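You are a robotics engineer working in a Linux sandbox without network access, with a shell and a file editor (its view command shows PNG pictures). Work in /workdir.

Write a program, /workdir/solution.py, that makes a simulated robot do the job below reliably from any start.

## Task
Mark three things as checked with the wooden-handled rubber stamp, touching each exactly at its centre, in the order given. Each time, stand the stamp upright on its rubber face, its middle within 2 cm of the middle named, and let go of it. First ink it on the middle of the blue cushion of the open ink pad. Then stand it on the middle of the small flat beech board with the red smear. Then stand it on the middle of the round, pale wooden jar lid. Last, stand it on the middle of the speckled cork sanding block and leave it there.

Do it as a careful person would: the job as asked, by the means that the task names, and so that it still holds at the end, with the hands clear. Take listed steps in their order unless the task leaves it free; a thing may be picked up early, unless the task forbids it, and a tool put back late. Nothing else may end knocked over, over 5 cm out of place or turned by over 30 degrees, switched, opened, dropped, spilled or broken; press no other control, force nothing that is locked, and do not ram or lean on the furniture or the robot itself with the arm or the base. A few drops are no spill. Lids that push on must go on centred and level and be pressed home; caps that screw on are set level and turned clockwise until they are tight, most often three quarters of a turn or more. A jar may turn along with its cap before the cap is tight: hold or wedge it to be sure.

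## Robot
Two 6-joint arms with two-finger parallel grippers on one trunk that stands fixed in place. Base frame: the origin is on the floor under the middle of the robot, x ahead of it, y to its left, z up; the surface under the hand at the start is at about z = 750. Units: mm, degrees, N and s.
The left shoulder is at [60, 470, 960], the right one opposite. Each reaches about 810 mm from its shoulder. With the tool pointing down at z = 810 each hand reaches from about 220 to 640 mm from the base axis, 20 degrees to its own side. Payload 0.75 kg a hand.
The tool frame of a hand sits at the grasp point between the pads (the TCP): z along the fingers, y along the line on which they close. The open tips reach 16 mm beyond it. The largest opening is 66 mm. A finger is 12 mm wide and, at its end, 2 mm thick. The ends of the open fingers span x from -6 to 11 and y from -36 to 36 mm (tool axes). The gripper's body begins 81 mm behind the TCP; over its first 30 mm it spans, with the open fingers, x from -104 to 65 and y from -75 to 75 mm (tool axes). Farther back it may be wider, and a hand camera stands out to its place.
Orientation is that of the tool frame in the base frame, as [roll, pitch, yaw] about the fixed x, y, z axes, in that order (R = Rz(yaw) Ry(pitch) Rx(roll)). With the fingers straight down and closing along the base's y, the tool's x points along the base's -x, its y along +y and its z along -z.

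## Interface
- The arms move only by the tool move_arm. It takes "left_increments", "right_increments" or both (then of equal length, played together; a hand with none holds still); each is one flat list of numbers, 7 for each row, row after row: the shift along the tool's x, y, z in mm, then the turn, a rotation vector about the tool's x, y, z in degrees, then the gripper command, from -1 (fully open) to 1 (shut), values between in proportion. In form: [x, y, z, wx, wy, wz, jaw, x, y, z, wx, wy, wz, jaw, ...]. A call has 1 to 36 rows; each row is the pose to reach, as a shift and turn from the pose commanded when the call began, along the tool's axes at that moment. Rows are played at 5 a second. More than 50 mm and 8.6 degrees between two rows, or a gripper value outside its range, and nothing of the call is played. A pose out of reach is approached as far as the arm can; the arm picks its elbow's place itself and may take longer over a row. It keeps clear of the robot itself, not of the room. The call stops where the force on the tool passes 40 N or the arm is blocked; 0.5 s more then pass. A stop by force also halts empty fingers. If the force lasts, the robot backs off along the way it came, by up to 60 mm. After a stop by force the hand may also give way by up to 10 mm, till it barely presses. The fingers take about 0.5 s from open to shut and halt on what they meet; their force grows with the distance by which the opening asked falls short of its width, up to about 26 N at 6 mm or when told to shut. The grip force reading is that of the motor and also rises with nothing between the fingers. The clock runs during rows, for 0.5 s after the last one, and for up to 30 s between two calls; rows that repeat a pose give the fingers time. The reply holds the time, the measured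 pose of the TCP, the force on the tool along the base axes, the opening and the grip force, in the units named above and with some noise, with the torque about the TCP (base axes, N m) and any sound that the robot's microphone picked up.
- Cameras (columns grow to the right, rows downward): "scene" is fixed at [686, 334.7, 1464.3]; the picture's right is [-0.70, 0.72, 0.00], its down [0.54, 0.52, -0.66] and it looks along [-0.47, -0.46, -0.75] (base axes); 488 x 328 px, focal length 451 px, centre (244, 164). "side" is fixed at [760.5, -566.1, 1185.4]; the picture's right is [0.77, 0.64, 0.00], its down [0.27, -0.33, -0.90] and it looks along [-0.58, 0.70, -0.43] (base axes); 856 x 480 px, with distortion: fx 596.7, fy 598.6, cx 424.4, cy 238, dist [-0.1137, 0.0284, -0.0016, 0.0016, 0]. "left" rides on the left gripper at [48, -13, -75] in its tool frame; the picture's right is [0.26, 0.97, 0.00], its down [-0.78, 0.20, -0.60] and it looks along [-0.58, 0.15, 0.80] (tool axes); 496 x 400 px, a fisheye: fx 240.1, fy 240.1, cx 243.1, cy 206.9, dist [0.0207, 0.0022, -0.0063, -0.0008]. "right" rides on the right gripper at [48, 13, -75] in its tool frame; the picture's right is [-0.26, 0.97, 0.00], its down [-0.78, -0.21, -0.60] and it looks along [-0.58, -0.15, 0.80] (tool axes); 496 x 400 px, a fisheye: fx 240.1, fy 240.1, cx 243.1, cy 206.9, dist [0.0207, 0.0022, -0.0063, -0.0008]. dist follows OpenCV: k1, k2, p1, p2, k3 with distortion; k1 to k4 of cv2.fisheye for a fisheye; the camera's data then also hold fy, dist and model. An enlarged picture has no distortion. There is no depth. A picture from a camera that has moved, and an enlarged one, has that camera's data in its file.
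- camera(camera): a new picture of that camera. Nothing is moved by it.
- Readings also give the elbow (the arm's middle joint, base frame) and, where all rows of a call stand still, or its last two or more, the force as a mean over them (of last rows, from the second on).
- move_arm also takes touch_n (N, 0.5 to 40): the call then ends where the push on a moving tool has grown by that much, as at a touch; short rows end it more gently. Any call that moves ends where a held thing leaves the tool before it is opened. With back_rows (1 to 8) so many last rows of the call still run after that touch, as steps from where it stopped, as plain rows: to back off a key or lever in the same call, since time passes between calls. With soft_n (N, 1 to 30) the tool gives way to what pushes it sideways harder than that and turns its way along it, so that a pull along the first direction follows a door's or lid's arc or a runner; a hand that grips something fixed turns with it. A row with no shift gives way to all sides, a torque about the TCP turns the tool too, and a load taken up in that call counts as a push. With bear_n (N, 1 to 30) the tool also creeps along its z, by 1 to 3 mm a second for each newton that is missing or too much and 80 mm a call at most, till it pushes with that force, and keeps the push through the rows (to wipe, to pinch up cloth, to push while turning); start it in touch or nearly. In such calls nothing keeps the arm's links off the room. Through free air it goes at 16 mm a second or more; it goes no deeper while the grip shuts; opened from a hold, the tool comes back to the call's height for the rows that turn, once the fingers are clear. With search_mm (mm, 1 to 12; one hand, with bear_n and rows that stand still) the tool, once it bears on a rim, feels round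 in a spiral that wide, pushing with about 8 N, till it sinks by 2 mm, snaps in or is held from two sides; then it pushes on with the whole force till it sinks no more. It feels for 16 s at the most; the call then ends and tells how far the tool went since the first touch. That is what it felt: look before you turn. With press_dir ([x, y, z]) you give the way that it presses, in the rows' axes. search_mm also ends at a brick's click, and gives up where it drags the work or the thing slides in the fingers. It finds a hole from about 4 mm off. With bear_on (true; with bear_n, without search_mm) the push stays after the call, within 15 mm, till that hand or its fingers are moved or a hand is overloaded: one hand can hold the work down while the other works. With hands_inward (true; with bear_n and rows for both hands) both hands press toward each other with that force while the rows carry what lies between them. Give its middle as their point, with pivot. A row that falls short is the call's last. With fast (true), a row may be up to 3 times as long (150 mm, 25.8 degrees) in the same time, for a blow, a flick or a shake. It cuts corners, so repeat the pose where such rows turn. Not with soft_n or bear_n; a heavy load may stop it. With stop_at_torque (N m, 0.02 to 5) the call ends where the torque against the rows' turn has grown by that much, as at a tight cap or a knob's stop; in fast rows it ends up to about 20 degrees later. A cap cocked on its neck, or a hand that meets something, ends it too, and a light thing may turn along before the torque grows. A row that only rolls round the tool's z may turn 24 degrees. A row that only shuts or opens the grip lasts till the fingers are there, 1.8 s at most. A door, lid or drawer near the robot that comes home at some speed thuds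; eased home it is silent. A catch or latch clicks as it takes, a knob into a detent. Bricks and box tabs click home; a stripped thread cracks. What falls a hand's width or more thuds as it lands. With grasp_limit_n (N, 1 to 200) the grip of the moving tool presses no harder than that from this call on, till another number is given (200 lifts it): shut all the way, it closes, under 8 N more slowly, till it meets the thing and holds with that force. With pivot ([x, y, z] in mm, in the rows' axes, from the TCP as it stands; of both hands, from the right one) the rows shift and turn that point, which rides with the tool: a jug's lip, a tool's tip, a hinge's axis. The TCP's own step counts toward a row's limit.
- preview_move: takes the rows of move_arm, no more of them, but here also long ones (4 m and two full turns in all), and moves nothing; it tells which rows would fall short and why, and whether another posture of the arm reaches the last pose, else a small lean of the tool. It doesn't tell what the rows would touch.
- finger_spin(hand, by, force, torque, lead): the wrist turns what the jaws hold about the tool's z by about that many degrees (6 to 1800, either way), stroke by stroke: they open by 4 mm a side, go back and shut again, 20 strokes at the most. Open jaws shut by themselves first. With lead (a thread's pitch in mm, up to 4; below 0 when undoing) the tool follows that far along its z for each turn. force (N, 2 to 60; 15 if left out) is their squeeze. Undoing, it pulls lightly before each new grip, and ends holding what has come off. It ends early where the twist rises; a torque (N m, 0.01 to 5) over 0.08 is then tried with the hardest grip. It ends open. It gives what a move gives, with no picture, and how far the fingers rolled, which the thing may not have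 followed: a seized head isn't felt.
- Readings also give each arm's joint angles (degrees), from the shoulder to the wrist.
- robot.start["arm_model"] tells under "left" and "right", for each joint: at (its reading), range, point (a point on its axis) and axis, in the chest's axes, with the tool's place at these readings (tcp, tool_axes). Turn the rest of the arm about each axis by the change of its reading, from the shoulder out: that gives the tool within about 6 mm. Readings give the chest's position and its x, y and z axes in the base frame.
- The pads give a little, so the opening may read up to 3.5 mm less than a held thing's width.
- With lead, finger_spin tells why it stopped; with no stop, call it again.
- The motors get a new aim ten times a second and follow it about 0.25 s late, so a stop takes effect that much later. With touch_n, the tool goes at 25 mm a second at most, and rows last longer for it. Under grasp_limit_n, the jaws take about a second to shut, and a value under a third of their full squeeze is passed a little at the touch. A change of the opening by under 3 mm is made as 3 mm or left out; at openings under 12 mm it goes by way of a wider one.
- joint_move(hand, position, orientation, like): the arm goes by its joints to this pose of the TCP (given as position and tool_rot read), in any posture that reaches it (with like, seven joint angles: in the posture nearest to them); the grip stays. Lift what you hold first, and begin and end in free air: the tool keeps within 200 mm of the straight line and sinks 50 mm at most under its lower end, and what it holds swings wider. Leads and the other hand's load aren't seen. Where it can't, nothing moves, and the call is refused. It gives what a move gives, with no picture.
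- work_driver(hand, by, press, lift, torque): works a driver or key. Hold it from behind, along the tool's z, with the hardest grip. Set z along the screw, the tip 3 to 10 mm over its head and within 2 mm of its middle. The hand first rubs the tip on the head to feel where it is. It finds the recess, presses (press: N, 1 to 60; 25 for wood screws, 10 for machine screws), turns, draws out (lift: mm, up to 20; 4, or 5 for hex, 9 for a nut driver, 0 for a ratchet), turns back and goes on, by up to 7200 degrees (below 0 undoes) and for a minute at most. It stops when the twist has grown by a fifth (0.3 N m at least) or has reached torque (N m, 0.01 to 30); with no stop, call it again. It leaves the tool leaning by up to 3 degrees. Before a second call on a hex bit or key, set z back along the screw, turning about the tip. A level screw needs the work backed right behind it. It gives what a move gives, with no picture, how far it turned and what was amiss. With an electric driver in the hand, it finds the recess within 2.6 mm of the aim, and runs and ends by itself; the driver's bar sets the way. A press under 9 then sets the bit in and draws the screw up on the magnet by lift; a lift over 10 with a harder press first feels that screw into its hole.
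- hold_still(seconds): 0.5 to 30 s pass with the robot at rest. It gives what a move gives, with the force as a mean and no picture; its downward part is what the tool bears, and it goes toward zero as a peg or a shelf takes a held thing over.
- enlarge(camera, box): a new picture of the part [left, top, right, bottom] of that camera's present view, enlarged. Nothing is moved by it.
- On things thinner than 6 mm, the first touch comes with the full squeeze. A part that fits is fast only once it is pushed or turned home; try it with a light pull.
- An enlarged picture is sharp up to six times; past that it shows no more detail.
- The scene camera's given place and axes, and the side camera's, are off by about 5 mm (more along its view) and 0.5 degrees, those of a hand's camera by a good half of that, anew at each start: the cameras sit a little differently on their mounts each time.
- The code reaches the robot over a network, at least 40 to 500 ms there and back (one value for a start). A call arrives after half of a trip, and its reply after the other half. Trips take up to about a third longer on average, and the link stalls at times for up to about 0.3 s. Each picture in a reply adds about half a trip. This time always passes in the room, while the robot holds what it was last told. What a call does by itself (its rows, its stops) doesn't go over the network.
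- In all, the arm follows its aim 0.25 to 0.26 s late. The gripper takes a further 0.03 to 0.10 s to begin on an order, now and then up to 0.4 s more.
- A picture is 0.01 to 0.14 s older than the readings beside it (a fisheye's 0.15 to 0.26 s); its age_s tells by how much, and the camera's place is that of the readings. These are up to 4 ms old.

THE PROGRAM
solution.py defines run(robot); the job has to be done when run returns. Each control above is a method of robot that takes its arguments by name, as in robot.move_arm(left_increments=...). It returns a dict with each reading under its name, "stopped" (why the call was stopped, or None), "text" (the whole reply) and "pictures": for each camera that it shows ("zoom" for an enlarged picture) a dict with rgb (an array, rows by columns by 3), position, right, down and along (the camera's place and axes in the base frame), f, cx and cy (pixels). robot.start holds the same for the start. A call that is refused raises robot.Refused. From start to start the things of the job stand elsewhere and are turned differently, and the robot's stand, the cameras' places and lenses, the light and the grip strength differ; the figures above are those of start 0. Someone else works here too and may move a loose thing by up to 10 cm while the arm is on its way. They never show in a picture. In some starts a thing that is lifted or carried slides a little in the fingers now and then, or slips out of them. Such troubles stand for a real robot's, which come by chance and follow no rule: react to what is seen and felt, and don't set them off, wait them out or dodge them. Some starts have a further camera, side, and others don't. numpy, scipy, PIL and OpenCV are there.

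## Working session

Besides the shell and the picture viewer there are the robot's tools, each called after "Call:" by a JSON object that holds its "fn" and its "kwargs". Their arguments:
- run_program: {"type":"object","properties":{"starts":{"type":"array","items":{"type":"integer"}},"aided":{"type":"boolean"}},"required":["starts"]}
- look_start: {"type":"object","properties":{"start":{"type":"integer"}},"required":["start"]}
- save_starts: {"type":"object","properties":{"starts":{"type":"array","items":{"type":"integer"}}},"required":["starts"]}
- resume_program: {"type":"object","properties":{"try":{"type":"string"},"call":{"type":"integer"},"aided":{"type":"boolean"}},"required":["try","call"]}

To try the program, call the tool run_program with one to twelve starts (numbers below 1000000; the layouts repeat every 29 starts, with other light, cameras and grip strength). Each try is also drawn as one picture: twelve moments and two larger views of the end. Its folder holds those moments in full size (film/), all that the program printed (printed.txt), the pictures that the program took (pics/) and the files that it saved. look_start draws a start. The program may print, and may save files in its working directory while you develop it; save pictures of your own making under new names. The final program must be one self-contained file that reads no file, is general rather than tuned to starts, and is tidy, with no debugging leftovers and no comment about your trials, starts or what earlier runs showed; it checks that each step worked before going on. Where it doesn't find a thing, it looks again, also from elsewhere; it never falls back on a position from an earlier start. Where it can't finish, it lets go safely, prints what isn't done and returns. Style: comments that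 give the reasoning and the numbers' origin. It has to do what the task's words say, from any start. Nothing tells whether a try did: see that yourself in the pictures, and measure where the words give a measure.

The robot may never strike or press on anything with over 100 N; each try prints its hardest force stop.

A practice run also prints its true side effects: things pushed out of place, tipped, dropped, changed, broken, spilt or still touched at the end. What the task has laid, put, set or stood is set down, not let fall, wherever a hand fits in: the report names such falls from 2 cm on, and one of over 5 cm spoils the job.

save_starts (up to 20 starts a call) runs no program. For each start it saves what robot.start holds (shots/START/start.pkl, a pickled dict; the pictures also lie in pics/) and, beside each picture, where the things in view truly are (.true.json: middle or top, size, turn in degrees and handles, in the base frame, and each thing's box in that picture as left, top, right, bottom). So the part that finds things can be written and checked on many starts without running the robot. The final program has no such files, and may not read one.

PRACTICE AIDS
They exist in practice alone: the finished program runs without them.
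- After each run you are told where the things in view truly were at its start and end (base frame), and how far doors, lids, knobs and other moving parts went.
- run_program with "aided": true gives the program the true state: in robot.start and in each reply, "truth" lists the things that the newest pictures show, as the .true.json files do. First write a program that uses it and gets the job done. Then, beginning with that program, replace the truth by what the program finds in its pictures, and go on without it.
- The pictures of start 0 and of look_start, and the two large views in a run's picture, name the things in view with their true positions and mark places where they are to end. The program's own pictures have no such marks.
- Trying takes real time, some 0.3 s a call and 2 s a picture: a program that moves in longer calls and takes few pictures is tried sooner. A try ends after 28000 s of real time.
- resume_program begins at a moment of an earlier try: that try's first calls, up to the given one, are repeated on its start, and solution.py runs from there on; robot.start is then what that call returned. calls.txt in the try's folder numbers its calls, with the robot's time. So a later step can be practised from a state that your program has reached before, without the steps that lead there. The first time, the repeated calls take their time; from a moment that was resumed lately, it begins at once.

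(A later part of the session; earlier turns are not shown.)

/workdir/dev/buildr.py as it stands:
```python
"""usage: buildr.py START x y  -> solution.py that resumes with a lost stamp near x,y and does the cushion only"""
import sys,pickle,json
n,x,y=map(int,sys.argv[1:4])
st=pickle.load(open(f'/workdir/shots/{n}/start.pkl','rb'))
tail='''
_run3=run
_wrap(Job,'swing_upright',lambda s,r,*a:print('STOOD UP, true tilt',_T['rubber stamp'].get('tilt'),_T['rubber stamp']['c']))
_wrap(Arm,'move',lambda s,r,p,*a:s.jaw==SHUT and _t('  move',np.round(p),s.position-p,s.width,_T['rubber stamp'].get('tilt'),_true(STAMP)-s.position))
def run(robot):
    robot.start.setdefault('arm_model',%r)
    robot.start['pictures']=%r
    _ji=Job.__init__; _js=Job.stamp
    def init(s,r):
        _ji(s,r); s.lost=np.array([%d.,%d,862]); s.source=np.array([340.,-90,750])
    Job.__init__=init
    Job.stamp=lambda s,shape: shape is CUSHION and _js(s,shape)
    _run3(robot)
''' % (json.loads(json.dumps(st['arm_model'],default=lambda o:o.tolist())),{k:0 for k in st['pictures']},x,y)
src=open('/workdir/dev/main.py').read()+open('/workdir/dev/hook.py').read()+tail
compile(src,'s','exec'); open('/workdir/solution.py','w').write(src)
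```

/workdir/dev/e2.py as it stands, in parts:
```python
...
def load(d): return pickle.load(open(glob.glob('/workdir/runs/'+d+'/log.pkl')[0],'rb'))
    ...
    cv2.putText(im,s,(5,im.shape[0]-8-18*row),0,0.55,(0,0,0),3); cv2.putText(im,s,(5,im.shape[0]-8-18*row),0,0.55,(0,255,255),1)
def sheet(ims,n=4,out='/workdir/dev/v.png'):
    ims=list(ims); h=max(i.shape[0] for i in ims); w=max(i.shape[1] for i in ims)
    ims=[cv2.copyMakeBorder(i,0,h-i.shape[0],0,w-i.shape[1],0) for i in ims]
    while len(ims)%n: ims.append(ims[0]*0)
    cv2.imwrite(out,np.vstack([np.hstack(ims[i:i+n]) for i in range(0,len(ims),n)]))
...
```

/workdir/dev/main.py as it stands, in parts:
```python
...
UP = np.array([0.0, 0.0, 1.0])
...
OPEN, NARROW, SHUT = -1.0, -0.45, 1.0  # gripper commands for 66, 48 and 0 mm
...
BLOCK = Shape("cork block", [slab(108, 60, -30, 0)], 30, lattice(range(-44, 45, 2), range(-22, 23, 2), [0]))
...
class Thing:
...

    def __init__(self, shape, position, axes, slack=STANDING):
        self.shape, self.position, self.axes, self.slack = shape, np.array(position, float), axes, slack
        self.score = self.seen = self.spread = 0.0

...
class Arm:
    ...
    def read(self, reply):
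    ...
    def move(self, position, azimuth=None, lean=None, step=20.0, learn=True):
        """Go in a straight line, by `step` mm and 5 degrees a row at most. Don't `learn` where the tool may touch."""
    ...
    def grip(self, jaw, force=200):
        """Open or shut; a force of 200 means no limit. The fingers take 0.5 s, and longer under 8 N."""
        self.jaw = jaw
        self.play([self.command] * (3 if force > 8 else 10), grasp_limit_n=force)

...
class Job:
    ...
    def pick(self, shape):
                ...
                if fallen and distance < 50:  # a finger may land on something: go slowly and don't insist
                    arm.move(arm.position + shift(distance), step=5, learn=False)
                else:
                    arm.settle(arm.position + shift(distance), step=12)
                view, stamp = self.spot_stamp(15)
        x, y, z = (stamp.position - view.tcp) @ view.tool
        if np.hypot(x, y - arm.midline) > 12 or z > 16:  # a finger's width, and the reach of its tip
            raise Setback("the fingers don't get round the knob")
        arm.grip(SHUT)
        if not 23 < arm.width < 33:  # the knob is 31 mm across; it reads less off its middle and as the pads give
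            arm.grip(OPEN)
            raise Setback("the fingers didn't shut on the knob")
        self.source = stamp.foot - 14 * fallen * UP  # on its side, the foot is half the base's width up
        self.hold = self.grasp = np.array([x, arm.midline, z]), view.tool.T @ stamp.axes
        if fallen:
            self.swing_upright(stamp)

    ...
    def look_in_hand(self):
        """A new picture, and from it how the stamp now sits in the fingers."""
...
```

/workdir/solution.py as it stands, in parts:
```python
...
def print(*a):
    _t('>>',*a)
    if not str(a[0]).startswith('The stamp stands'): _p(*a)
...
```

Call:
{"fn": "resume_program", "kwargs": {"try": "020_start0", "call": 34, "aided": true}}

```text
start 0: the program ran to its end; ended at 164 s after 97 calls; force stops 0; side effects: none; picture: runs/029_start0/film.png
truly, at the start (base frame, mm): rubber stamp middle [396.0, -32.0, 789.0], turned -90.0 degrees; ink pad top [390.0, 80.0, 764.0], turned 82.0 degrees; beech base board middle [511.0, 16.0, 756.0], turned -138.0 degrees; lid middle [480.0, -110.0, 763.0], turned -90.0 degrees; sanding block middle [315.0, -116.0, 765.0], turned -66.0 degrees; ink pad middle [354.0, 85.0, 758.0], turned 82.0 degrees; sponge middle [370.0, -350.0, 766.0]; kitchen scale tare button middle [624.0, -125.0, 769.0], slid to -0.0 (shut 0.0, open 2.0); large brass pulley middle [510.0, 190.0, 756.0], turned -82.0 degrees; large brass pulley middle [555.0, 130.0, 756.0], turned -104.0 degrees; long steel bolt middle [482.0, 260.0, 753.0], turned 50.0 degrees; windmill sails middle [679.0, 180.0, 959.0], turned to -0.0 degrees (shut 0.0, open 360.0); spray bottle trigger middle [740.0, -233.0, 975.0], turned to -0.0 degrees (shut 0.0, open 20.0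); green five-hole strip middle [605.0, 80.0, 750.0], turned -102.0 degrees; oil dish middle [590.0, -400.0, 773.0], turned -90.0 degrees; spray bottle middle [740.0, -270.0, 885.0], turned -90.0 degrees
truly, at the end (base frame, mm): rubber stamp middle [400.0, 88.0, 803.0], turned -95.0 degrees; ink pad top [390.0, 84.0, 764.0], turned 84.0 degrees; beech base board middle [511.0, 16.0, 756.0], turned -138.0 degrees; lid middle [480.0, -110.0, 763.0], turned -90.0 degrees; sanding block middle [293.0, -136.0, 765.0], turned -52.0 degrees; sponge middle [370.0, -350.0, 766.0]; long steel bolt middle [338.0, 455.0, 757.0], turned -70.0 degrees; wooden sorting tray middle [400.0, 430.0, 763.0], turned -90.0 degrees; cleaning cloth middle [403.0, -504.0, 751.0], its own corners [[304.0, -411.0, 751.0], [308.0, -598.0, 751.0], [496.0, -595.0, 751.0], [492.0, -408.0, 751.0]], 100% lying open; green five-hole strip middle [424.0, 519.0, 754.0], turned -82.0 degrees; red five-hole strip middle [452.0, 520.0, 754.0], turned -96.0 degrees; long steel bolt middle [482.0, 260.0, 753.0], turned 50.0 degrees; pick-up magnet middle [550.0, 490.0, 764.0], turned -90.0 degrees; oil dish middle [590.0, -400.0, 773.0], turned -90.0 degrees; large brass pulley middle [510.0, 190.0, 756.0], turned -82.0 degrees; green triangular bracket middle [455.0, 618.0, 756.0], turned -55.0 degrees
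truly, parts that move: kitchen scale tare button slides from 0 (shut) to 2 (open) mm: -0 at the start, -0 to -0 on the way, -0 at the end; windmill sails turns from 0 (shut) to 360 (open) degrees: -0 at the start, -0 to -0 on the way, -0 at the end; spray bottle trigger turns from 0 (shut) to 20 (open) degrees: -0 at the start, -0 to -0 on the way, -0 at the end; winding key turns from 0 (shut) to 360 (open) degrees: 0 at the start, 0 to 0 on the way, 0 at the end
Setback at the blue cushion: the right arm's move ended early (stopped in row 4 (right hand): the held thing left the tool; the commanded pose is now the measured one).
TRUTH MOVED sanding block [ 299. -128.  765.] [ 294. -133.  765.]
Setback at the blue cushion: the stamp isn't in the fingers.
Setback at the blue cushion: the right arm's move ended early (stopped in row 12 (right hand): the held thing left the tool; the commanded pose is now the measured one).
Not done: standing the stamp on the beech board, the jar lid, the cork block.
seen/true 11/11 lag [0.5 2.5 2.3 1.9 1.1 1.5]
```

Call:
{"fn": "resume_program", "kwargs": {"try": "020_start0", "call": 75, "aided": true}}

```text
start 0: the program ran to its end; ended at 189 s after 72 calls; force stops 0; side effects: sanding block tipped; sanding block was pushed out of place; picture: runs/030_start0/film.png
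truly, at the start (base frame, mm): rubber stamp middle [396.0, -32.0, 789.0], turned -90.0 degrees; ink pad top [390.0, 80.0, 764.0], turned 82.0 degrees; beech base board middle [511.0, 16.0, 756.0], turned -138.0 degrees; lid middle [480.0, -110.0, 763.0], turned -90.0 degrees; sanding block middle [315.0, -116.0, 765.0], turned -66.0 degrees; ink pad middle [354.0, 85.0, 758.0], turned 82.0 degrees; sponge middle [370.0, -350.0, 766.0]; kitchen scale tare button middle [624.0, -125.0, 769.0], slid to -0.0 (shut 0.0, open 2.0); large brass pulley middle [510.0, 190.0, 756.0], turned -82.0 degrees; large brass pulley middle [555.0, 130.0, 756.0], turned -104.0 degrees; long steel bolt middle [482.0, 260.0, 753.0], turned 50.0 degrees; windmill sails middle [679.0, 180.0, 959.0], turned to -0.0 degrees (shut 0.0, open 360.0); spray bottle trigger middle [740.0, -233.0, 975.0], turned to -0.0 degrees (shut 0.0, open 20.0); green five-hole strip middle [605.0, 80.0, 750.0], turned -102.0 degrees; oil dish middle [590.0, -400.0, 773.0], turned -90.0 degrees; spray bottle middle [740.0, -270.0, 885.0], turned -90.0 degrees
truly, at the end (base frame, mm): rubber stamp middle [397.0, 81.0, 803.0], turned -97.0 degrees; ink pad top [390.0, 84.0, 764.0], turned 84.0 degrees; beech base board middle [511.0, 16.0, 756.0], turned -138.0 degrees; lid middle [480.0, -110.0, 763.0], turned -90.0 degrees; sanding block middle [310.0, -125.0, 781.0], turned -36.0 degrees; sponge middle [370.0, -350.0, 766.0]; wooden sorting tray middle [400.0, 430.0, 763.0], turned -90.0 degrees; cleaning cloth middle [403.0, -504.0, 751.0], its own corners [[304.0, -411.0, 751.0], [308.0, -598.0, 751.0], [496.0, -595.0, 751.0], [492.0, -408.0, 751.0]], 100% lying open; green five-hole strip middle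 [424.0, 519.0, 754.0], turned -82.0 degrees; red five-hole strip middle [452.0, 520.0, 754.0], turned -96.0 degrees; long steel bolt middle [482.0, 260.0, 753.0], turned 50.0 degrees; pick-up magnet middle [550.0, 490.0, 764.0], turned -90.0 degrees; oil dish middle [590.0, -400.0, 773.0], turned -90.0 degrees; large brass pulley middle [510.0, 190.0, 756.0], turned -82.0 degrees; green triangular bracket middle [455.0, 618.0, 756.0], turned -55.0 degrees; ink pad middle [354.0, 88.0, 758.0], turned 84.0 degrees
truly, parts that move: kitchen scale tare button slides from 0 (shut) to 2 (open) mm: -0 at the start, -0 to -0 on the way, -0 at the end; windmill sails turns from 0 (shut) to 360 (open) degrees: -0 at the start, -0 to -0 on the way, -0 at the end; spray bottle trigger turns from 0 (shut) to 20 (open) degrees: -0 at the start, -0 to -0 on the way, -0 at the end; winding key turns from 0 (shut) to 360 (open) degrees: 0 at the start, 0 to 0 on the way, 0 at the end
TRUTH MOVED sanding block [ 301. -126.  765.] [ 307. -118.  782.]
TRUTH MOVED sanding block [ 307. -118.  782.] [ 310. -124.  781.]
Setback at the blue cushion: the right arm's move ended early (stopped in row 14 (right hand): the held thing left the tool; the commanded pose is now the measured one).
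Not done: standing the stamp on the beech board, the jar lid, the cork block.
seen/true 8/8 lag [1.2 3.5 1.4 2.3 1.1 2.1]
```

```bash
cd /workdir && for d in $(ls -d runs/* | tail -2); do echo == $d; grep "  move\|  hold\|>>\|  grip" $d/trace.txt | cut -c1-150 | sed -n 1,22p; done
```

```text
== runs/029_start0
64s   grip -0.45 48.1 true tilt 108
75s   grip 1.0 29.3 true tilt 108
77s   grip 1.0 29.6 true tilt 109
79s >> Setback at the blue cushion: the right arm's move ended early (stopped in row 4 (right hand): the held thing left the tool; the commanded pose 
82s >> TRUTH MOVED sanding block [ 299. -128.  765.] [ 294. -133.  765.]
82s >> Setback at the blue cushion: the stamp isn't in the fingers.
83s   grip -1.0 65.8 true tilt 77
98s   grip -0.45 47.8 true tilt 77
107s   grip 1.0 28.7 true tilt 78
109s   grip 1.0 29.3 true tilt 78
114s >> Setback at the blue cushion: the right arm's move ended early (stopped in row 12 (right hand): the held thing left the tool; the commanded pos
115s   grip -1.0 65.8 true tilt 0
140s   grip 1.0 27.8 true tilt 0
141s   move [350. -94. 853.] [0.5 1.4 1.3] 27.8 0 [ 8.  -8.   0.9]
144s   move [380. 101. 853.] [-2.8 -1.4 -1.4] 27.5 2 [ 6.1 -5.5 -1.3]
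144s   hold [ 1.5  0.7 -5.8] [-35.1  -1.5 -45.3] grasp [ 2.   0.  -4.5] [-34.4  -1.5 -45.8] true [ 1.1 -8.2  0.8] 2
146s   move [393.  95. 851.] [-0.9  1.6  0.1] 27.5 2 [ 5.6 -5.5 -1.4]
146s   hold [ 1.9  0.6 -4.9] [-34.5  -1.1 -45.7] grasp [ 2.   0.  -4.5] [-34.4  -1.5 -45.8] true [ 1.4 -7.8  0.7] 2
147s   move [392.  93. 835.] [-4.6 -2.  -5.9] 27.5 3 [ 5.5 -5.1 -0.8]
148s   move [392.  93. 835.] [-0.5 -0.2 -2. ] 27.5 2 [ 5.4 -5.9 -0.7]
149s   move [392.  93. 835.] [ 0.9 -1.2 -1.5] 27.5 2 [ 6.  -5.9 -1.2]
150s   move [392.  93. 835.] [ 0.9 -1.2 -1.5] 27.5 2 [ 6.  -5.9 -1.2]
== runs/030_start0
115s   grip -0.45 47.8 true tilt 89
121s >> TRUTH MOVED sanding block [ 301. -126.  765.] [ 307. -118.  782.]
124s >> TRUTH MOVED sanding block [ 307. -118.  782.] [ 310. -124.  781.]
125s   grip 1.0 29.0 true tilt 89
128s   grip 1.0 29.6 true tilt 89
132s >> Setback at the blue cushion: the right arm's move ended early (stopped in row 14 (right hand): the held thing left the tool; the commanded pos
133s   grip -1.0 66.1 true tilt 0
165s   grip 1.0 26.7 true tilt 0
166s   move [330. -77. 840.] [ 0.  -0.4 -3.5] 26.7 0 [2.9 6.2 1.4]
169s   move [386.  79. 840.] [ 2.3 -1.1  7.8] 26.7 3 [3.3 4.8 5.1]
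170s   move [386.  79. 840.] [-0.2  1.9 -0.6] 26.7 2 [2.8 3.8 4.5]
170s   hold [-1.6 -0.9 -1.8] [-23.4   1.9 -52.3] grasp [-2.1  0.  -2.2] [-24.9   1.9 -51.6] true [ 0.8  3.6 -5.3] 2
171s   move [390.  83. 831.] [-0.6 -0.3 -1.2] 26.7 2 [2.9 4.6 4.7]
171s   hold [-1.7 -0.4 -3.4] [-23.7   2.3 -52.1] grasp [-2.1  0.  -2.2] [-24.9   1.9 -51.6] true [ 1.4  4.  -5.8] 2
173s   move [389.  82. 823.] [ 2.7 -2.6  3.5] 26.7 3 [3.2 4.2 5.1]
181s   grip -1.0 65.5 true tilt 0
183s >> The stamp stands on the blue cushion, 8 mm from its middle.
189s >> Not done: standing the stamp on the beech board, the jar lid, the cork block.
```

```bash
cd /workdir && python3 dev/buildr.py 2 535 -75
```

```text
(no output)
```

Call:
{"fn": "resume_program", "kwargs": {"try": "019_start2", "call": 80, "aided": true}}

```text
start 2: the program ran to its end; ended at 446 s after 179 calls; force stops 0; side effects: stamp tipped; picture: runs/031_start2/film.png
truly, at the start (base frame, mm): rubber stamp middle [417.0, 9.0, 789.0], turned -90.0 degrees; ink pad top [353.0, 203.0, 764.0], turned -94.0 degrees; beech base board middle [526.0, 5.0, 756.0], turned -168.0 degrees; lid middle [530.0, -110.0, 763.0], turned -90.0 degrees; sanding block middle [372.0, -136.0, 765.0], turned 3.0 degrees; ink pad middle [389.0, 201.0, 758.0], turned -94.0 degrees; long steel bolt middle [532.0, 260.0, 753.0], turned 50.0 degrees; sponge middle [420.0, -350.0, 766.0]; large brass pulley middle [560.0, 190.0, 756.0], turned -82.0 degrees; large brass pulley middle [605.0, 130.0, 756.0], turned -104.0 degrees; wooden sorting tray middle [450.0, 430.0, 763.0], turned -90.0 degrees; windmill sails middle [729.0, 180.0, 959.0], turned to -0.0 degrees (shut 0.0, open 360.0); long steel bolt middle [388.0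, 455.0, 757.0], turned -70.0 degrees; green five-hole strip middle [655.0, 80.0, 750.0], turned -102.0 degrees; kitchen scale tare button middle [674.0, -125.0, 769.0], slid to -0.0 (shut 0.0, open 2.0); cleaning cloth middle [453.0, -504.0, 751.0], its own corners [[354.0, -411.0, 751.0], [358.0, -598.0, 751.0], [546.0, -595.0, 751.0], [542.0, -408.0, 751.0]], 100% lying open
truly, at the end (base frame, mm): rubber stamp middle [534.0, -92.0, 782.0], turned -175.0 degrees; ink pad top [353.0, 203.0, 764.0], turned -94.0 degrees; beech base board middle [525.0, 7.0, 756.0], turned -168.0 degrees; lid middle [540.0, -148.0, 763.0], turned -82.0 degrees; sanding block middle [372.0, -136.0, 765.0], turned 3.0 degrees; sponge middle [420.0, -350.0, 766.0]; long steel bolt middle [388.0, 455.0, 757.0], turned -70.0 degrees; wooden sorting tray middle [450.0, 430.0, 763.0], turned -90.0 degrees; cleaning cloth middle [453.0, -504.0, 751.0], its own corners [[354.0, -411.0, 751.0], [358.0, -598.0, 751.0], [546.0, -595.0, 751.0], [542.0, -408.0, 751.0]], 100% lying open; ink pad middle [389.0, 201.0, 758.0], turned -94.0 degrees; green five-hole strip middle [474.0, 519.0, 754.0], turned -82.0 degrees; red five-hole strip middle [502.0, 520.0, 754.0], turned -96.0 degrees; long steel bolt middle [532.0, 260.0, 753.0], turned 50.0 degrees; pick-up magnet middle [600.0, 490.0, 764.0], turned -90.0 degrees; large brass pulley middle [560.0, 190.0, 756.0], turned -82.0 degrees; oil dish middle [640.0, -400.0, 773.0], turned -90.0 degrees
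truly, parts that move: windmill sails turns from 0 (shut) to 360 (open) degrees: -0 at the start, -0 to -0 on the way, -0 at the end; kitchen scale tare button slides from 0 (shut) to 2 (open) mm: -0 at the start, -0 to -0 on the way, -0 at the end; winding key turns from 0 (shut) to 360 (open) degrees: 0 at the start, 0 to 0 on the way, 0 at the end; spray bottle trigger turns from 0 (shut) to 20 (open) degrees: -0 at the start, -0 to -0 on the way, -0 at the end
Setback at the blue cushion: the stamp isn't where it was.
Setback at the blue cushion: the fingers didn't shut on the knob.
Setback at the blue cushion: the fingers don't get round the knob.
TRUTH MOVED lid [ 529. -113.  763.] [ 530. -116.  763.]
TRUTH MOVED lid [ 530. -116.  763.] [ 539. -148.  763.]
STOOD UP, true tilt 12 [544. -78. 798.]
Setback at the blue cushion: couldn't bring the stamp to the blue cushion with this grip.
Setback at the blue cushion: the stamp isn't where it was.
Setback at the blue cushion: the right arm's move ended early (stopped in row 8 (right hand): the held thing left the tool; the commanded pose is now the measured one).
Setback at the blue cushion: the right arm's move ended early (stopped in row 6 (right hand): the held thing left the tool; the commanded pose is now the measured one).
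Setback at the blue cushion: the right arm's move ended early (stopped in row 4 (right hand): the held thing left the tool; the commanded pose is now the measured one).
Not done: standing the stamp on the blue cushion, the beech board, the jar lid, the cork block.
seen/true lag [0.7 2.8 2.3 1.5 1.3 1.5]
```

```bash
cd /workdir && for d in $(ls -d runs/* | tail -1); do echo == $d; grep "  move\|  hold\|>>\|  grip" $d/trace.txt | cut -c1-150 | sed -n 1,22p; done; cp dev/main.py solution.py; python3 -m py_compile solution.py && awk 'length>120' solution.py | wc -l
```

```text
== runs/031_start2
160s >> Setback at the blue cushion: the stamp isn't where it was.
196s   grip -0.45 48.0 true tilt 55
206s   grip 1.0 0.0 true tilt 55
208s   grip -1.0 65.7 true tilt 55
208s >> Setback at the blue cushion: the fingers didn't shut on the knob.
232s   grip -0.45 47.7 true tilt 55
243s >> Setback at the blue cushion: the fingers don't get round the knob.
270s   grip 1.0 29.4 true tilt 56
273s   grip 1.0 30.4 true tilt 57
275s >> TRUTH MOVED lid [ 529. -113.  763.] [ 530. -116.  763.]
275s   move [549. -84. 822.] [-1.3  1.5 -0.1] 29.8 36 [7.3 5.8 9. ]
277s   grip 1.0 28.8 true tilt 36
280s >> TRUTH MOVED lid [ 530. -116.  763.] [ 539. -148.  763.]
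280s   move [549. -84. 822.] [-3.4 -2.8 -4.4] 28.8 12 [2.4 9.1 1.3]
280s   hold [ 1.7 -4.1  3.9] [-29.7  -9.  -48.2] grasp [-0.6  0.   2.2] [-32.9  -0.  -46.9] true [-7.8 -4.   3.7] 12
280s >> STOOD UP, true tilt 12 [544. -78. 798.]
282s   move [546. -87. 844.] [ 1.6  0.5 -3.4] 28.8 12 [1.8 9.6 1.7]
286s   move [536. -41. 844.] [-2.  -0.8 -3.1] 28.8 13 [10.4  3.6 -1.6]
288s   move [534. -42. 815.] [ 3.5 -2.2  8.1] 28.8 13 [10.9  2.8 -1.4]
292s   grip -1.0 65.7 true tilt 60
294s >> Setback at the blue cushion: couldn't bring the stamp to the blue cushion with this grip.
307s >> Setback at the blue cushion: the stamp isn't where it was.
0
```

```bash
cd /workdir && python3 - <<'EOF'
s=open('dev/main.py').read()
old="""        arm.grip(SHUT)
        arm.move(above, lean=unwound)
        self.look_in_hand()
"""
new="""        arm.grip(SHUT)
        for lean in wound, unwound:  # first up, so that the base swings over the highest target
            arm.move(above + BLOCK.height * UP, lean=lean)
        self.look_in_hand()
"""
assert old in s
s=s.replace(old,new)
open('dev/main.py','w').write(s)
EOF
cp dev/main.py solution.py; python3 -m py_compile solution.py; grep -n "open(\|pickle\|truth" solution.py
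cat > dev/verify.py <<'EOF'
import sys,glob,os
for d in sorted(glob.glob('/workdir/runs/%s_*'%sys.argv[1])):
    print(d, os.listdir(d))
EOF
python3 -c "
for n in (1100,1201,1302,1403,1504,1605,1706,1807,1908,2009,2110,2211): print(n,n%29,end='; ')"
```

```text
1100 27; 1201 12; 1302 26; 1403 11; 1504 25; 1605 10; 1706 24; 1807 9; 1908 23; 2009 8; 2110 22; 2211 7; 
```

Call:
{"fn": "run_program", "kwargs": {"starts": [1102,1219,1336,1453,1570,1687]}}

```text
start 1102: the program ran to its end; ended at 132 s after 116 calls; force stops 0; side effects: none; picture: runs/032_start1102/film.png
truly, at the start (base frame, mm): rubber stamp middle [396.0, -32.0, 789.0], turned -90.0 degrees; ink pad top [390.0, 80.0, 764.0], turned 82.0 degrees; beech base board middle [511.0, 16.0, 756.0], turned -138.0 degrees; lid middle [480.0, -110.0, 763.0], turned -90.0 degrees; sanding block middle [315.0, -116.0, 765.0], turned -66.0 degrees; sponge middle [370.0, -350.0, 766.0]; ink pad middle [354.0, 85.0, 758.0], turned 82.0 degrees; large brass pulley middle [510.0, 190.0, 756.0], turned -82.0 degrees; oil dish middle [590.0, -400.0, 773.0], turned -90.0 degrees; large brass pulley middle [555.0, 130.0, 756.0], turned -104.0 degrees; kitchen scale tare button middle [624.0, -125.0, 769.0], slid to -0.0 (shut 0.0, open 2.0); cleaning cloth middle [403.0, -504.0, 751.0], its own corners [[304.0, -410.0, 751.0], [308.0, -598.0, 751.0], [496.0, -595.0, 751.0], [492.0, -407.0, 751.0]], 100% lying open; spray bottle trigger middle [740.0, -233.0, 975.0], turned to -0.0 degrees (shut 0.0, open 20.0); windmill sails middle [679.0, 180.0, 959.0], turned to -0.0 degrees (shut 0.0, open 360.0); green five-hole strip middle [605.0, 80.0, 750.0], turned -102.0 degrees; spray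 bottle middle [740.0, -270.0, 885.0], turned -90.0 degrees
truly, at the end (base frame, mm): rubber stamp middle [318.0, -115.0, 819.0], turned -71.0 degrees; ink pad top [390.0, 80.0, 764.0], turned 82.0 degrees; beech base board middle [511.0, 16.0, 756.0], turned -138.0 degrees; lid middle [480.0, -110.0, 763.0], turned -90.0 degrees; sanding block middle [315.0, -116.0, 765.0], turned -66.0 degrees; sponge middle [370.0, -350.0, 766.0]; wooden sorting tray middle [400.0, 430.0, 763.0], turned -90.0 degrees; cleaning cloth middle [403.0, -504.0, 751.0], its own corners [[304.0, -410.0, 751.0], [308.0, -598.0, 751.0], [496.0, -595.0, 751.0], [492.0, -407.0, 751.0]], 100% lying open; green five-hole strip middle [424.0, 519.0, 754.0], turned -82.0 degrees; red five-hole strip middle [452.0, 520.0, 754.0], turned -96.0 degrees; pick-up magnet middle [550.0, 490.0, 764.0], turned -90.0 degrees; oil dish middle [590.0, -400.0, 773.0], turned -90.0 degrees; large brass pulley middle [510.0, 190.0, 756.0], turned -82.0 degrees; green triangular bracket middle [455.0, 618.0, 756.0], turned -55.0 degrees; ink pad middle [354.0, 85.0, 758.0], turned 82.0 degrees; windmill sails middle [679.0, 180.0, 959.0], turned to -0.0 degrees (shut 0.0, open 360.0)
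truly, parts that move: kitchen scale tare button slides from 0 (shut) to 2 (open) mm: -0 at the start, -0 to -0 on the way, -0 at the end; spray bottle trigger turns from 0 (shut) to 20 (open) degrees: -0 at the start, -0 to -0 on the way, -0 at the end; windmill sails turns from 0 (shut) to 360 (open) degrees: -0 at the start, -0 to -0 on the way, -0 at the end; winding key turns from 0 (shut) to 360 (open) degrees: 0 at the start, 0 to 0 on the way, 0 at the end
The stamp stands on the blue cushion, 6 mm from its middle.
The stamp stands on the beech board, 3 mm from its middle.
The stamp stands on the jar lid, 2 mm from its middle.
The stamp stands on the cork block, 1 mm from its middle.

start 1219: the program ran to its end; ended at 141 s after 126 calls; force stops 0; side effects: none; picture: runs/032_start1219/film.png
truly, at the start (base frame, mm): rubber stamp middle [347.0, 12.0, 789.0], turned -90.0 degrees; ink pad top [377.0, 172.0, 764.0], turned -92.0 degrees; beech base board middle [485.0, 35.0, 756.0], turned 22.0 degrees; lid middle [530.0, -110.0, 763.0], turned -90.0 degrees; sanding block middle [381.0, -99.0, 765.0], turned -145.0 degrees; ink pad middle [413.0, 171.0, 758.0], turned -92.0 degrees; sponge middle [420.0, -350.0, 766.0]; long steel bolt middle [532.0, 260.0, 753.0], turned 50.0 degrees; large brass pulley middle [560.0, 190.0, 756.0], turned -82.0 degrees; kitchen scale tare button middle [674.0, -125.0, 769.0], slid to -0.0 (shut 0.0, open 2.0); large brass pulley middle [605.0, 130.0, 756.0], turned -104.0 degrees; cleaning cloth middle [453.0, -504.0, 751.0], its own corners [[354.0, -411.0, 751.0], [358.0, -598.0, 751.0], [546.0, -595.0, 751.0], [542.0, -408.0, 751.0]], 100% lying open; wooden sorting tray middle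 [450.0, 430.0, 763.0], turned -90.0 degrees; oil dish middle [640.0, -400.0, 773.0], turned -90.0 degrees; windmill sails middle [729.0, 180.0, 959.0], turned to -0.0 degrees (shut 0.0, open 360.0); spray bottle trigger middle [790.0, -234.0, 975.0], turned to -0.0 degrees (shut 0.0, open 20.0)
truly, at the end (base frame, mm): rubber stamp middle [381.0, -99.0, 819.0], turned -141.0 degrees; ink pad top [377.0, 172.0, 764.0], turned -92.0 degrees; beech base board middle [485.0, 35.0, 756.0], turned 22.0 degrees; lid middle [530.0, -110.0, 763.0], turned -90.0 degrees; sanding block middle [381.0, -99.0, 765.0], turned -145.0 degrees; sponge middle [420.0, -350.0, 766.0]; wooden sorting tray middle [450.0, 430.0, 763.0], turned -90.0 degrees; cleaning cloth middle [453.0, -504.0, 751.0], its own corners [[354.0, -411.0, 751.0], [358.0, -598.0, 751.0], [546.0, -595.0, 751.0], [542.0, -408.0, 751.0]], 100% lying open; green five-hole strip middle [474.0, 519.0, 754.0], turned -82.0 degrees; red five-hole strip middle [502.0, 520.0, 754.0], turned -96.0 degrees; ink pad middle [413.0, 171.0, 758.0], turned -92.0 degrees; long steel bolt middle [532.0, 260.0, 753.0], turned 50.0 degrees; pick-up magnet middle [600.0, 490.0, 764.0], turned -90.0 degrees; oil dish middle [640.0, -400.0, 773.0], turned -90.0 degrees; large brass pulley middle [560.0, 190.0, 756.0], turned -82.0 degrees; green triangular bracket middle [505.0, 618.0, 756.0], turned -55.0 degrees
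truly, parts that move: kitchen scale tare button slides from 0 (shut) to 2 (open) mm: -0 at the start, -0 to -0 on the way, -0 at the end; windmill sails turns from 0 (shut) to 360 (open) degrees: -0 at the start, -0 to -0 on the way, -0 at the end; spray bottle trigger turns from 0 (shut) to 20 (open) degrees: -0 at the start, -0 to -0 on the way, -0 at the end; winding key turns from 0 (shut) to 360 (open) degrees: 0 at the start, 0 to 0 on the way, 0 at the end
The stamp stands on the blue cushion, 1 mm from its middle.
The stamp stands on the beech board, 1 mm from its middle.
The stamp stands on the jar lid, 1 mm from its middle.
The stamp stands on the cork block, 3 mm from its middle.

start 1336: the program ran to its end; ended at 157 s after 125 calls; force stops 0; side effects: none; picture: runs/032_start1336/film.png
truly, at the start (base frame, mm): rubber stamp middle [417.0, 9.0, 789.0], turned -90.0 degrees; ink pad top [353.0, 203.0, 764.0], turned -94.0 degrees; beech base board middle [526.0, 5.0, 756.0], turned -168.0 degrees; lid middle [530.0, -110.0, 763.0], turned -90.0 degrees; sanding block middle [372.0, -136.0, 765.0], turned 3.0 degrees; ink pad middle [389.0, 201.0, 758.0], turned -94.0 degrees; sponge middle [420.0, -350.0, 766.0]; large brass pulley middle [560.0, 190.0, 756.0], turned -82.0 degrees; long steel bolt middle [532.0, 260.0, 753.0], turned 50.0 degrees; large brass pulley middle [605.0, 130.0, 756.0], turned -104.0 degrees; windmill sails middle [729.0, 180.0, 959.0], turned to -0.0 degrees (shut 0.0, open 360.0); green five-hole strip middle [655.0, 80.0, 750.0], turned -102.0 degrees; wooden sorting tray middle [450.0, 430.0, 763.0], turned -90.0 degrees; kitchen scale tare button middle [674.0, -125.0, 769.0], slid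 to -0.0 (shut 0.0, open 2.0)
truly, at the end (base frame, mm): rubber stamp middle [369.0, -139.0, 819.0], turned -172.0 degrees; ink pad top [353.0, 203.0, 764.0], turned -94.0 degrees; beech base board middle [526.0, 5.0, 756.0], turned -168.0 degrees; lid middle [530.0, -110.0, 763.0], turned -90.0 degrees; sanding block middle [372.0, -136.0, 765.0], turned 3.0 degrees; sponge middle [420.0, -350.0, 766.0]; wooden sorting tray middle [450.0, 430.0, 763.0], turned -90.0 degrees; cleaning cloth middle [453.0, -504.0, 751.0], its own corners [[354.0, -411.0, 751.0], [358.0, -598.0, 751.0], [546.0, -595.0, 751.0], [542.0, -408.0, 751.0]], 100% lying open; ink pad middle [389.0, 201.0, 758.0], turned -94.0 degrees; long steel bolt middle [532.0, 260.0, 753.0], turned 50.0 degrees; oil dish middle [640.0, -400.0, 773.0], turned -90.0 degrees; large brass pulley middle [560.0, 190.0, 756.0], turned -82.0 degrees; windmill sails middle [729.0, 180.0, 959.0], turned to -0.0 degrees (shut 0.0, open 360.0); large brass pulley middle [605.0, 130.0, 756.0], turned -104.0 degrees
truly, parts that move: windmill sails turns from 0 (shut) to 360 (open) degrees: -0 at the start, -0 to -0 on the way, -0 at the end; kitchen scale tare button slides from 0 (shut) to 2 (open) mm: -0 at the start, -0 to -0 on the way, -0 at the end; winding key turns from 0 (shut) to 360 (open) degrees: 0 at the start, 0 to 0 on the way, 0 at the end; spray bottle trigger turns from 0 (shut) to 20 (open) degrees: -0 at the start, -0 to -0 on the way, -0 at the end
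The stamp stands on the blue cushion, 2 mm from its middle.
The stamp stands on the beech board, 2 mm from its middle.
The stamp stands on the jar lid, 3 mm from its middle.
The stamp stands on the cork block, 7 mm from its middle.

start 1453: the program ran to its end; ended at 208 s after 120 calls; force stops 0; side effects: none; picture: runs/032_start1453/film.png
truly, at the start (base frame, mm): rubber stamp middle [321.0, 40.0, 789.0], turned -90.0 degrees; ink pad top [326.0, 233.0, 764.0], turned -177.0 degrees; beech base board middle [480.0, 0.0, 756.0], turned -9.0 degrees; lid middle [480.0, -110.0, 763.0], turned -90.0 degrees; sanding block middle [339.0, -56.0, 765.0], turned -169.0 degrees; sponge middle [370.0, -350.0, 766.0]; kitchen scale tare button middle [624.0, -125.0, 769.0], slid to -0.0 (shut 0.0, open 2.0); ink pad middle [328.0, 197.0, 758.0], turned -177.0 degrees; spray bottle trigger middle [740.0, -233.0, 975.0], turned to -0.0 degrees (shut 0.0, open 20.0); oil dish middle [590.0, -400.0, 773.0], turned -90.0 degrees; green five-hole strip middle [605.0, 80.0, 750.0], turned -102.0 degrees; large brass pulley middle [555.0, 130.0, 756.0], turned -104.0 degrees; kitchen scale middle [710.0, -70.0, 759.0], turned -90.0 degrees; spray bottle middle [740.0, -270.0, 885.0], turned -90.0 degrees; large brass pulley middle [510.0, 190.0, 756.0], turned -82.0 degrees; long steel bolt middle [482.0, 260.0, 753.0], turned 50.0 degrees
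truly, at the end (base frame, mm): rubber stamp middle [339.0, -57.0, 819.0], turned -8.0 degrees; ink pad top [326.0, 233.0, 764.0], turned -177.0 degrees; beech base board middle [480.0, 0.0, 756.0], turned -9.0 degrees; lid middle [480.0, -110.0, 763.0], turned -90.0 degrees; sanding block middle [339.0, -56.0, 765.0], turned -169.0 degrees; sponge middle [370.0, -350.0, 766.0]; wooden sorting tray middle [400.0, 430.0, 763.0], turned -90.0 degrees; cleaning cloth middle [403.0, -504.0, 751.0], its own corners [[304.0, -410.0, 751.0], [308.0, -598.0, 751.0], [496.0, -595.0, 751.0], [492.0, -407.0, 751.0]], 100% lying open; green five-hole strip middle [424.0, 519.0, 754.0], turned -82.0 degrees; ink pad middle [328.0, 197.0, 758.0], turned -177.0 degrees; red five-hole strip middle [452.0, 520.0, 754.0], turned -96.0 degrees; long steel bolt middle [482.0, 260.0, 753.0], turned 50.0 degrees; pick-up magnet middle [550.0, 490.0, 764.0], turned -90.0 degrees; oil dish middle [590.0, -400.0, 773.0], turned -90.0 degrees; large brass pulley middle [510.0, 190.0, 756.0], turned -82.0 degrees; green triangular bracket middle [455.0, 618.0, 756.0], turned -55.0 degrees
truly, parts that move: kitchen scale tare button slides from 0 (shut) to 2 (open) mm: -0 at the start, -0 to -0 on the way, -0 at the end; spray bottle trigger turns from 0 (shut) to 20 (open) degrees: -0 at the start, -0 to -0 on the way, -0 at the end; windmill sails turns from 0 (shut) to 360 (open) degrees: -0 at the start, -0 to -0 on the way, -0 at the end; winding key turns from 0 (shut) to 360 (open) degrees: 0 at the start, 0 to 0 on the way, 0 at the end
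The stamp stands on the blue cushion, 1 mm from its middle.
The stamp stands on the beech board, 3 mm from its middle.
The stamp stands on the jar lid, 5 mm from its middle.
The stamp stands on the cork block, 2 mm from its middle.

start 1570: the program ran to its end; ended at 146 s after 116 calls; force stops 0; side effects: none; picture: runs/032_start1570/film.png
truly, at the start (base frame, mm): rubber stamp middle [341.0, 52.0, 789.0], turned -90.0 degrees; ink pad top [363.0, 223.0, 764.0], turned 174.0 degrees; beech base board middle [410.0, 30.0, 756.0], turned -90.0 degrees; lid middle [430.0, -110.0, 763.0], turned -90.0 degrees; sanding block middle [318.0, -140.0, 765.0], turned -99.0 degrees; ink pad middle [359.0, 187.0, 758.0], turned 174.0 degrees; windmill sails middle [629.0, 180.0, 959.0], turned to -0.0 degrees (shut 0.0, open 360.0); long steel bolt middle [432.0, 260.0, 753.0], turned 50.0 degrees; large brass pulley middle [460.0, 190.0, 756.0], turned -82.0 degrees; kitchen scale tare button middle [574.0, -125.0, 769.0], slid to -0.0 (shut 0.0, open 2.0); sponge middle [320.0, -350.0, 766.0]; large brass pulley middle [505.0, 130.0, 756.0], turned -104.0 degrees; spray bottle trigger middle [690.0, -233.0, 975.0], turned to -0.0 degrees (shut 0.0, open 20.0); wooden sorting tray middle [350.0, 430.0, 763.0], turned -90.0 degrees; green five-hole strip middle [555.0, 80.0, 750.0], turned -102.0 degrees; kitchen scale middle [660.0, -70.0, 759.0], turned -90.0 degrees
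truly, at the end (base frame, mm): rubber stamp middle [322.0, -137.0, 819.0], turned -83.0 degrees; ink pad top [363.0, 223.0, 764.0], turned 174.0 degrees; beech base board middle [410.0, 30.0, 756.0], turned -90.0 degrees; lid middle [430.0, -110.0, 763.0], turned -90.0 degrees; sanding block middle [318.0, -140.0, 765.0], turned -99.0 degrees; sponge middle [320.0, -350.0, 766.0]; wooden sorting tray middle [350.0, 430.0, 763.0], turned -90.0 degrees; cleaning cloth middle [353.0, -504.0, 751.0], its own corners [[254.0, -410.0, 751.0], [258.0, -598.0, 751.0], [446.0, -595.0, 751.0], [442.0, -408.0, 751.0]], 100% lying open; long steel bolt middle [432.0, 260.0, 753.0], turned 50.0 degrees; ink pad middle [359.0, 187.0, 758.0], turned 174.0 degrees; oil dish middle [540.0, -400.0, 773.0], turned -90.0 degrees; large brass pulley middle [460.0, 190.0, 756.0], turned -82.0 degrees; windmill sails middle [629.0, 180.0, 959.0], turned to -0.0 degrees (shut 0.0, open 360.0); spray bottle trigger middle [690.0, -233.0, 975.0], turned to -0.0 degrees (shut 0.0, open 20.0); large brass pulley middle [505.0, 130.0, 756.0], turned -104.0 degrees; green pulley middle [635.0, 318.0, 755.0], turned -90.0 degrees
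truly, parts that move: windmill sails turns from 0 (shut) to 360 (open) degrees: -0 at the start, -0 to -0 on the way, -0 at the end; kitchen scale tare button slides from 0 (shut) to 2 (open) mm: -0 at the start, -0 to -0 on the way, -0 at the end; spray bottle trigger turns from 0 (shut) to 20 (open) degrees: -0 at the start, -0 to -0 on the way, -0 at the end; winding key turns from 0 (shut) to 360 (open) degrees: 0 at the start, 0 to 0 on the way, 0 at the end; brake lever turns from 0 (shut) to 30 (open) degrees: -0 at the start, -0 to -0 on the way, -0 at the end; hoist lead screw turns from 0 (shut) to 360 (open) degrees: -0 at the start, -0 to -0 on the way, -0 at the end; hoist drive shaft turns from 0 (shut) to 360 (open) degrees: -0 at the start, -0 to -0 on the way, -0 at the end
The stamp stands on the blue cushion, 4 mm from its middle.
The stamp stands on the beech board, 3 mm from its middle.
The stamp stands on the jar lid, 4 mm from its middle.
The stamp stands on the cork block, 4 mm from its middle.

start 1687: the program ran to its end; ended at 182 s after 110 calls; force stops 0; side effects: none; picture: runs/032_start1687/film.png
truly, at the start (base frame, mm): rubber stamp middle [406.0, 72.0, 789.0], turned -90.0 degrees; ink pad top [454.0, 196.0, 764.0], turned 104.0 degrees; beech base board middle [494.0, 39.0, 756.0], turned 98.0 degrees; lid middle [530.0, -110.0, 763.0], turned -90.0 degrees; sanding block middle [383.0, -135.0, 765.0], turned -100.0 degrees; ink pad middle [419.0, 187.0, 758.0], turned 104.0 degrees; long steel bolt middle [532.0, 260.0, 753.0], turned 50.0 degrees; large brass pulley middle [560.0, 190.0, 756.0], turned -82.0 degrees; wooden sorting tray middle [450.0, 430.0, 763.0], turned -90.0 degrees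; long steel bolt middle [388.0, 455.0, 757.0], turned -70.0 degrees; large brass pulley middle [605.0, 130.0, 756.0], turned -104.0 degrees; windmill sails middle [729.0, 180.0, 959.0], turned to -0.0 degrees (shut 0.0, open 360.0); green five-hole strip middle [655.0, 80.0, 750.0], turned -102.0 degrees; sponge middle [420.0, -350.0, 766.0]; green five-hole strip middle [474.0, 519.0, 754.0], turned -82.0 degrees; red five-hole strip middle [502.0, 520.0, 754.0], turned -96.0 degrees
truly, at the end (base frame, mm): rubber stamp middle [388.0, -130.0, 819.0], turned -85.0 degrees; ink pad top [454.0, 196.0, 764.0], turned 104.0 degrees; beech base board middle [494.0, 39.0, 756.0], turned 99.0 degrees; lid middle [530.0, -110.0, 763.0], turned -90.0 degrees; sanding block middle [383.0, -135.0, 765.0], turned -100.0 degrees; sponge middle [420.0, -350.0, 766.0]; wooden sorting tray middle [450.0, 430.0, 763.0], turned -90.0 degrees; cleaning cloth middle [453.0, -504.0, 751.0], its own corners [[354.0, -410.0, 751.0], [358.0, -598.0, 751.0], [546.0, -595.0, 751.0], [542.0, -407.0, 751.0]], 100% lying open; green five-hole strip middle [474.0, 519.0, 754.0], turned -82.0 degrees; red five-hole strip middle [502.0, 520.0, 754.0], turned -96.0 degrees; ink pad middle [419.0, 187.0, 758.0], turned 104.0 degrees; long steel bolt middle [532.0, 260.0, 753.0], turned 50.0 degrees; pick-up magnet middle [600.0, 490.0, 764.0], turned -90.0 degrees; oil dish middle [640.0, -400.0, 773.0], turned -90.0 degrees; green triangular bracket middle [505.0, 618.0, 756.0], turned -55.0 degrees; large brass pulley middle [560.0, 190.0, 756.0], turned -82.0 degrees
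truly, parts that move: windmill sails turns from 0 (shut) to 360 (open) degrees: -0 at the start, -0 to -0 on the way, -0 at the end; kitchen scale tare button slides from 0 (shut) to 2 (open) mm: -0 at the start, -0 to -0 on the way, -0 at the end; winding key turns from 0 (shut) to 360 (open) degrees: 0 at the start, 0 to 0 on the way, 0 at the end; brake lever turns from 0 (shut) to 30 (open) degrees: -0 at the start, -0 to -0 on the way, -0 at the end; spray bottle trigger turns from 0 (shut) to 20 (open) degrees: -0 at the start, -0 to -0 on the way, -0 at the end
The stamp stands on the blue cushion, 3 mm from its middle.
The stamp stands on the beech board, 2 mm from its middle.
The stamp stands on the jar lid, 1 mm from its middle.
The stamp stands on the cork block, 4 mm from its middle.
```

```bash
cd /workdir && ls runs/032_start1102 runs/032_start1102/pics | head -60; cut -c1-160 runs/032_start1102/calls.txt | sed -n 20,45p
```

```text
runs/032_start1102:
calls.txt
film
film.png
pics
printed.txt
solution.py

runs/032_start1102/pics:
000_left.json
000_left.png
000_right.json
000_right.png
000_scene.json
000_scene.png
000_side.json
000_side.png
003_left.json
003_left.png
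004_zoom.json
004_zoom.png
005_zoom.json
005_zoom.png
007_zoom.json
007_zoom.png
011_right.json
011_right.png
012_zoom.json
012_zoom.png
016_left.json
016_left.png
017_zoom.json
017_zoom.png
018_zoom.json
018_zoom.png
020_left.json
020_left.png
022_left.json
022_left.png
025_left.json
025_left.png
031_left.json
031_left.png
033_left.json
033_left.png
042_left.json
042_left.png
045_left.json
045_left.png
048_left.json
048_left.png
050_left.json
050_left.png
056_left.json
056_left.png
059_left.json
059_left.png
062_left.json
062_left.png
070_left.json
20 26.3 s move_arm
21 26.4 s camera
22 27.9 s move_arm
23 29.4 s move_arm
24 30.6 s move_arm
25 32.5 s move_arm
26 32.6 s camera
27 34.2 s move_arm
28 34.2 s camera
29 35.6 s move_arm
30 36.6 s move_arm
31 37.5 s move_arm
32 38.5 s move_arm
33 41.1 s move_arm
34 42.9 s move_arm
35 42.9 s camera
36 44.2 s move_arm
37 46.0 s move_arm
38 46.0 s camera
39 47.8 s move_arm
40 47.9 s camera
41 49.8 s move_arm
42 49.8 s camera
43 51.3 s move_arm
44 52.5 s move_arm
45 53.4 s move_arm
```

View /workdir/runs/032_start1687/film.png

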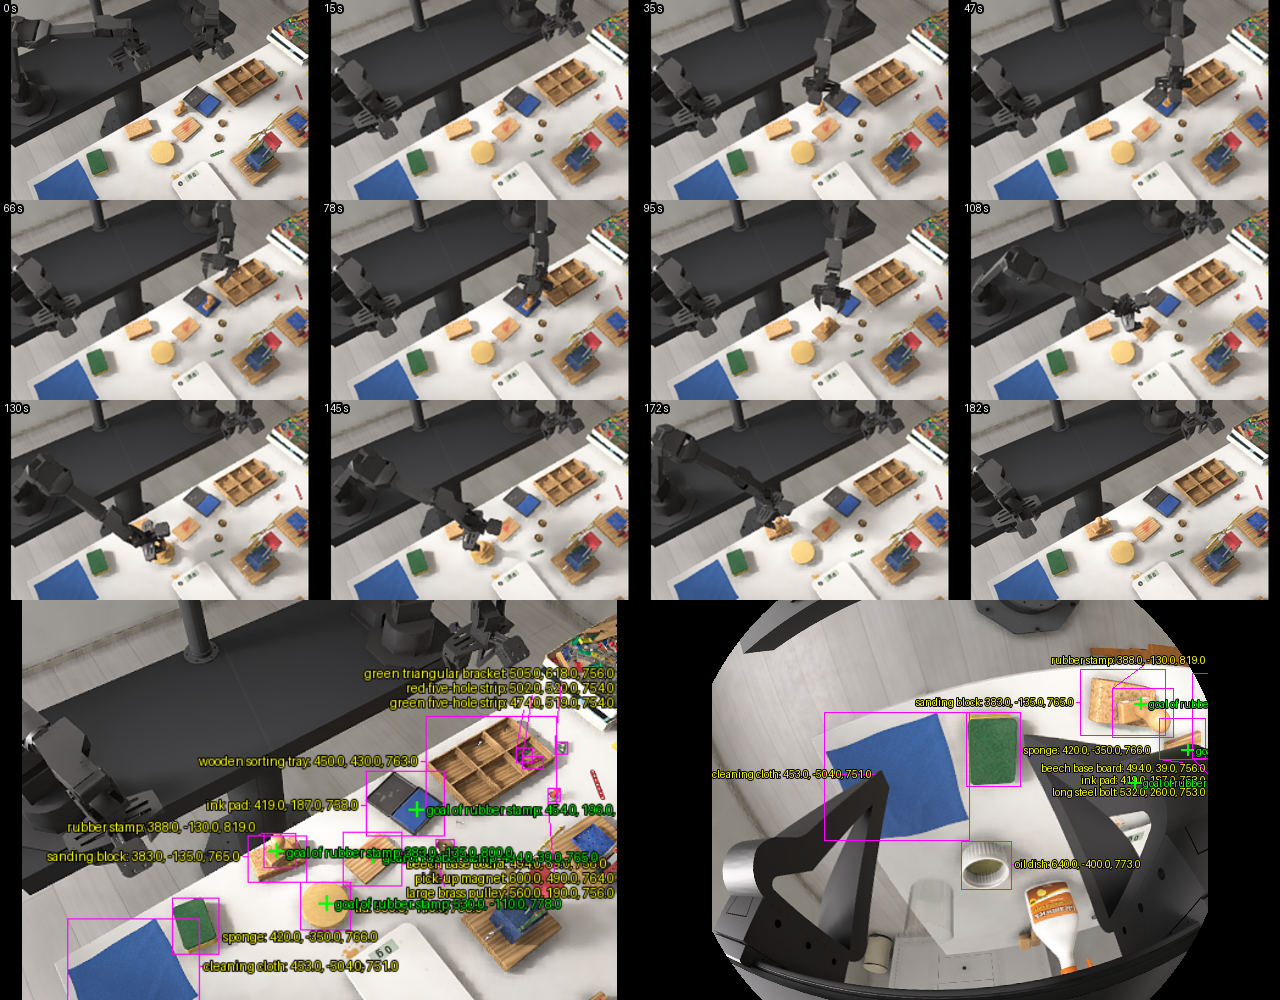

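```bash
cd /workdir && cat > dev/released.py <<'EOF'
"""montage of the hand picture after each release; usage: released.py RUNPREFIX [first count]"""
import sys,glob,json,os,numpy as np,cv2
ds=sorted(glob.glob('/workdir/runs/%s_*'%sys.argv[1]))
if len(sys.argv)>2: ds=ds[int(sys.argv[2]):int(sys.argv[2])+int(sys.argv[3])]
rows=[]
for d in ds:
    prev=None; tiles=[]
    for f in sorted(glob.glob(d+'/pics/*_left.json')+glob.glob(d+'/pics/*_right.json')):
        j=json.load(open(f)); n=int(os.path.basename(f)[:3]); side=f.split('_')[-1]
        p=np.array(j['position']); a=np.array(j['along'])
        if prev and prev[0]==side and n-prev[1]>=5 and a@prev[3]>0.99 and 15<p[2]-prev[2][2]<65 and np.linalg.norm(p-prev[2])<80:
            im=cv2.imread(f[:-4]+'png'); x=243+(38 if side.startswith('left') else -38)
            t=cv2.resize(im[50:230,x-100:x+100],(160,144),interpolation=cv2.INTER_AREA); tiles.append(t)
        prev=side,n,p,a
    print(d,len(tiles))
    tiles=(tiles+[np.zeros((144,160,3),np.uint8)]*4)[:4]
    r=np.hstack(tiles); cv2.putText(r,d.split('start')[-1],(2,14),0,0.5,(0,0,255),2); rows.append(r)
if len(rows)%2: rows.append(rows[0]*0)
cv2.imwrite('/workdir/dev/v.png',np.vstack([np.hstack([rows[i],np.zeros((144,8,3),np.uint8),rows[i+1]]) for i in range(0,len(rows),2)]))
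EOF
python3 dev/released.py 032
```

```text
/workdir/runs/032_start1102 4
/workdir/runs/032_start1219 4
/workdir/runs/032_start1336 4
/workdir/runs/032_start1453 4
/workdir/runs/032_start1570 4
/workdir/runs/032_start1687 4
```

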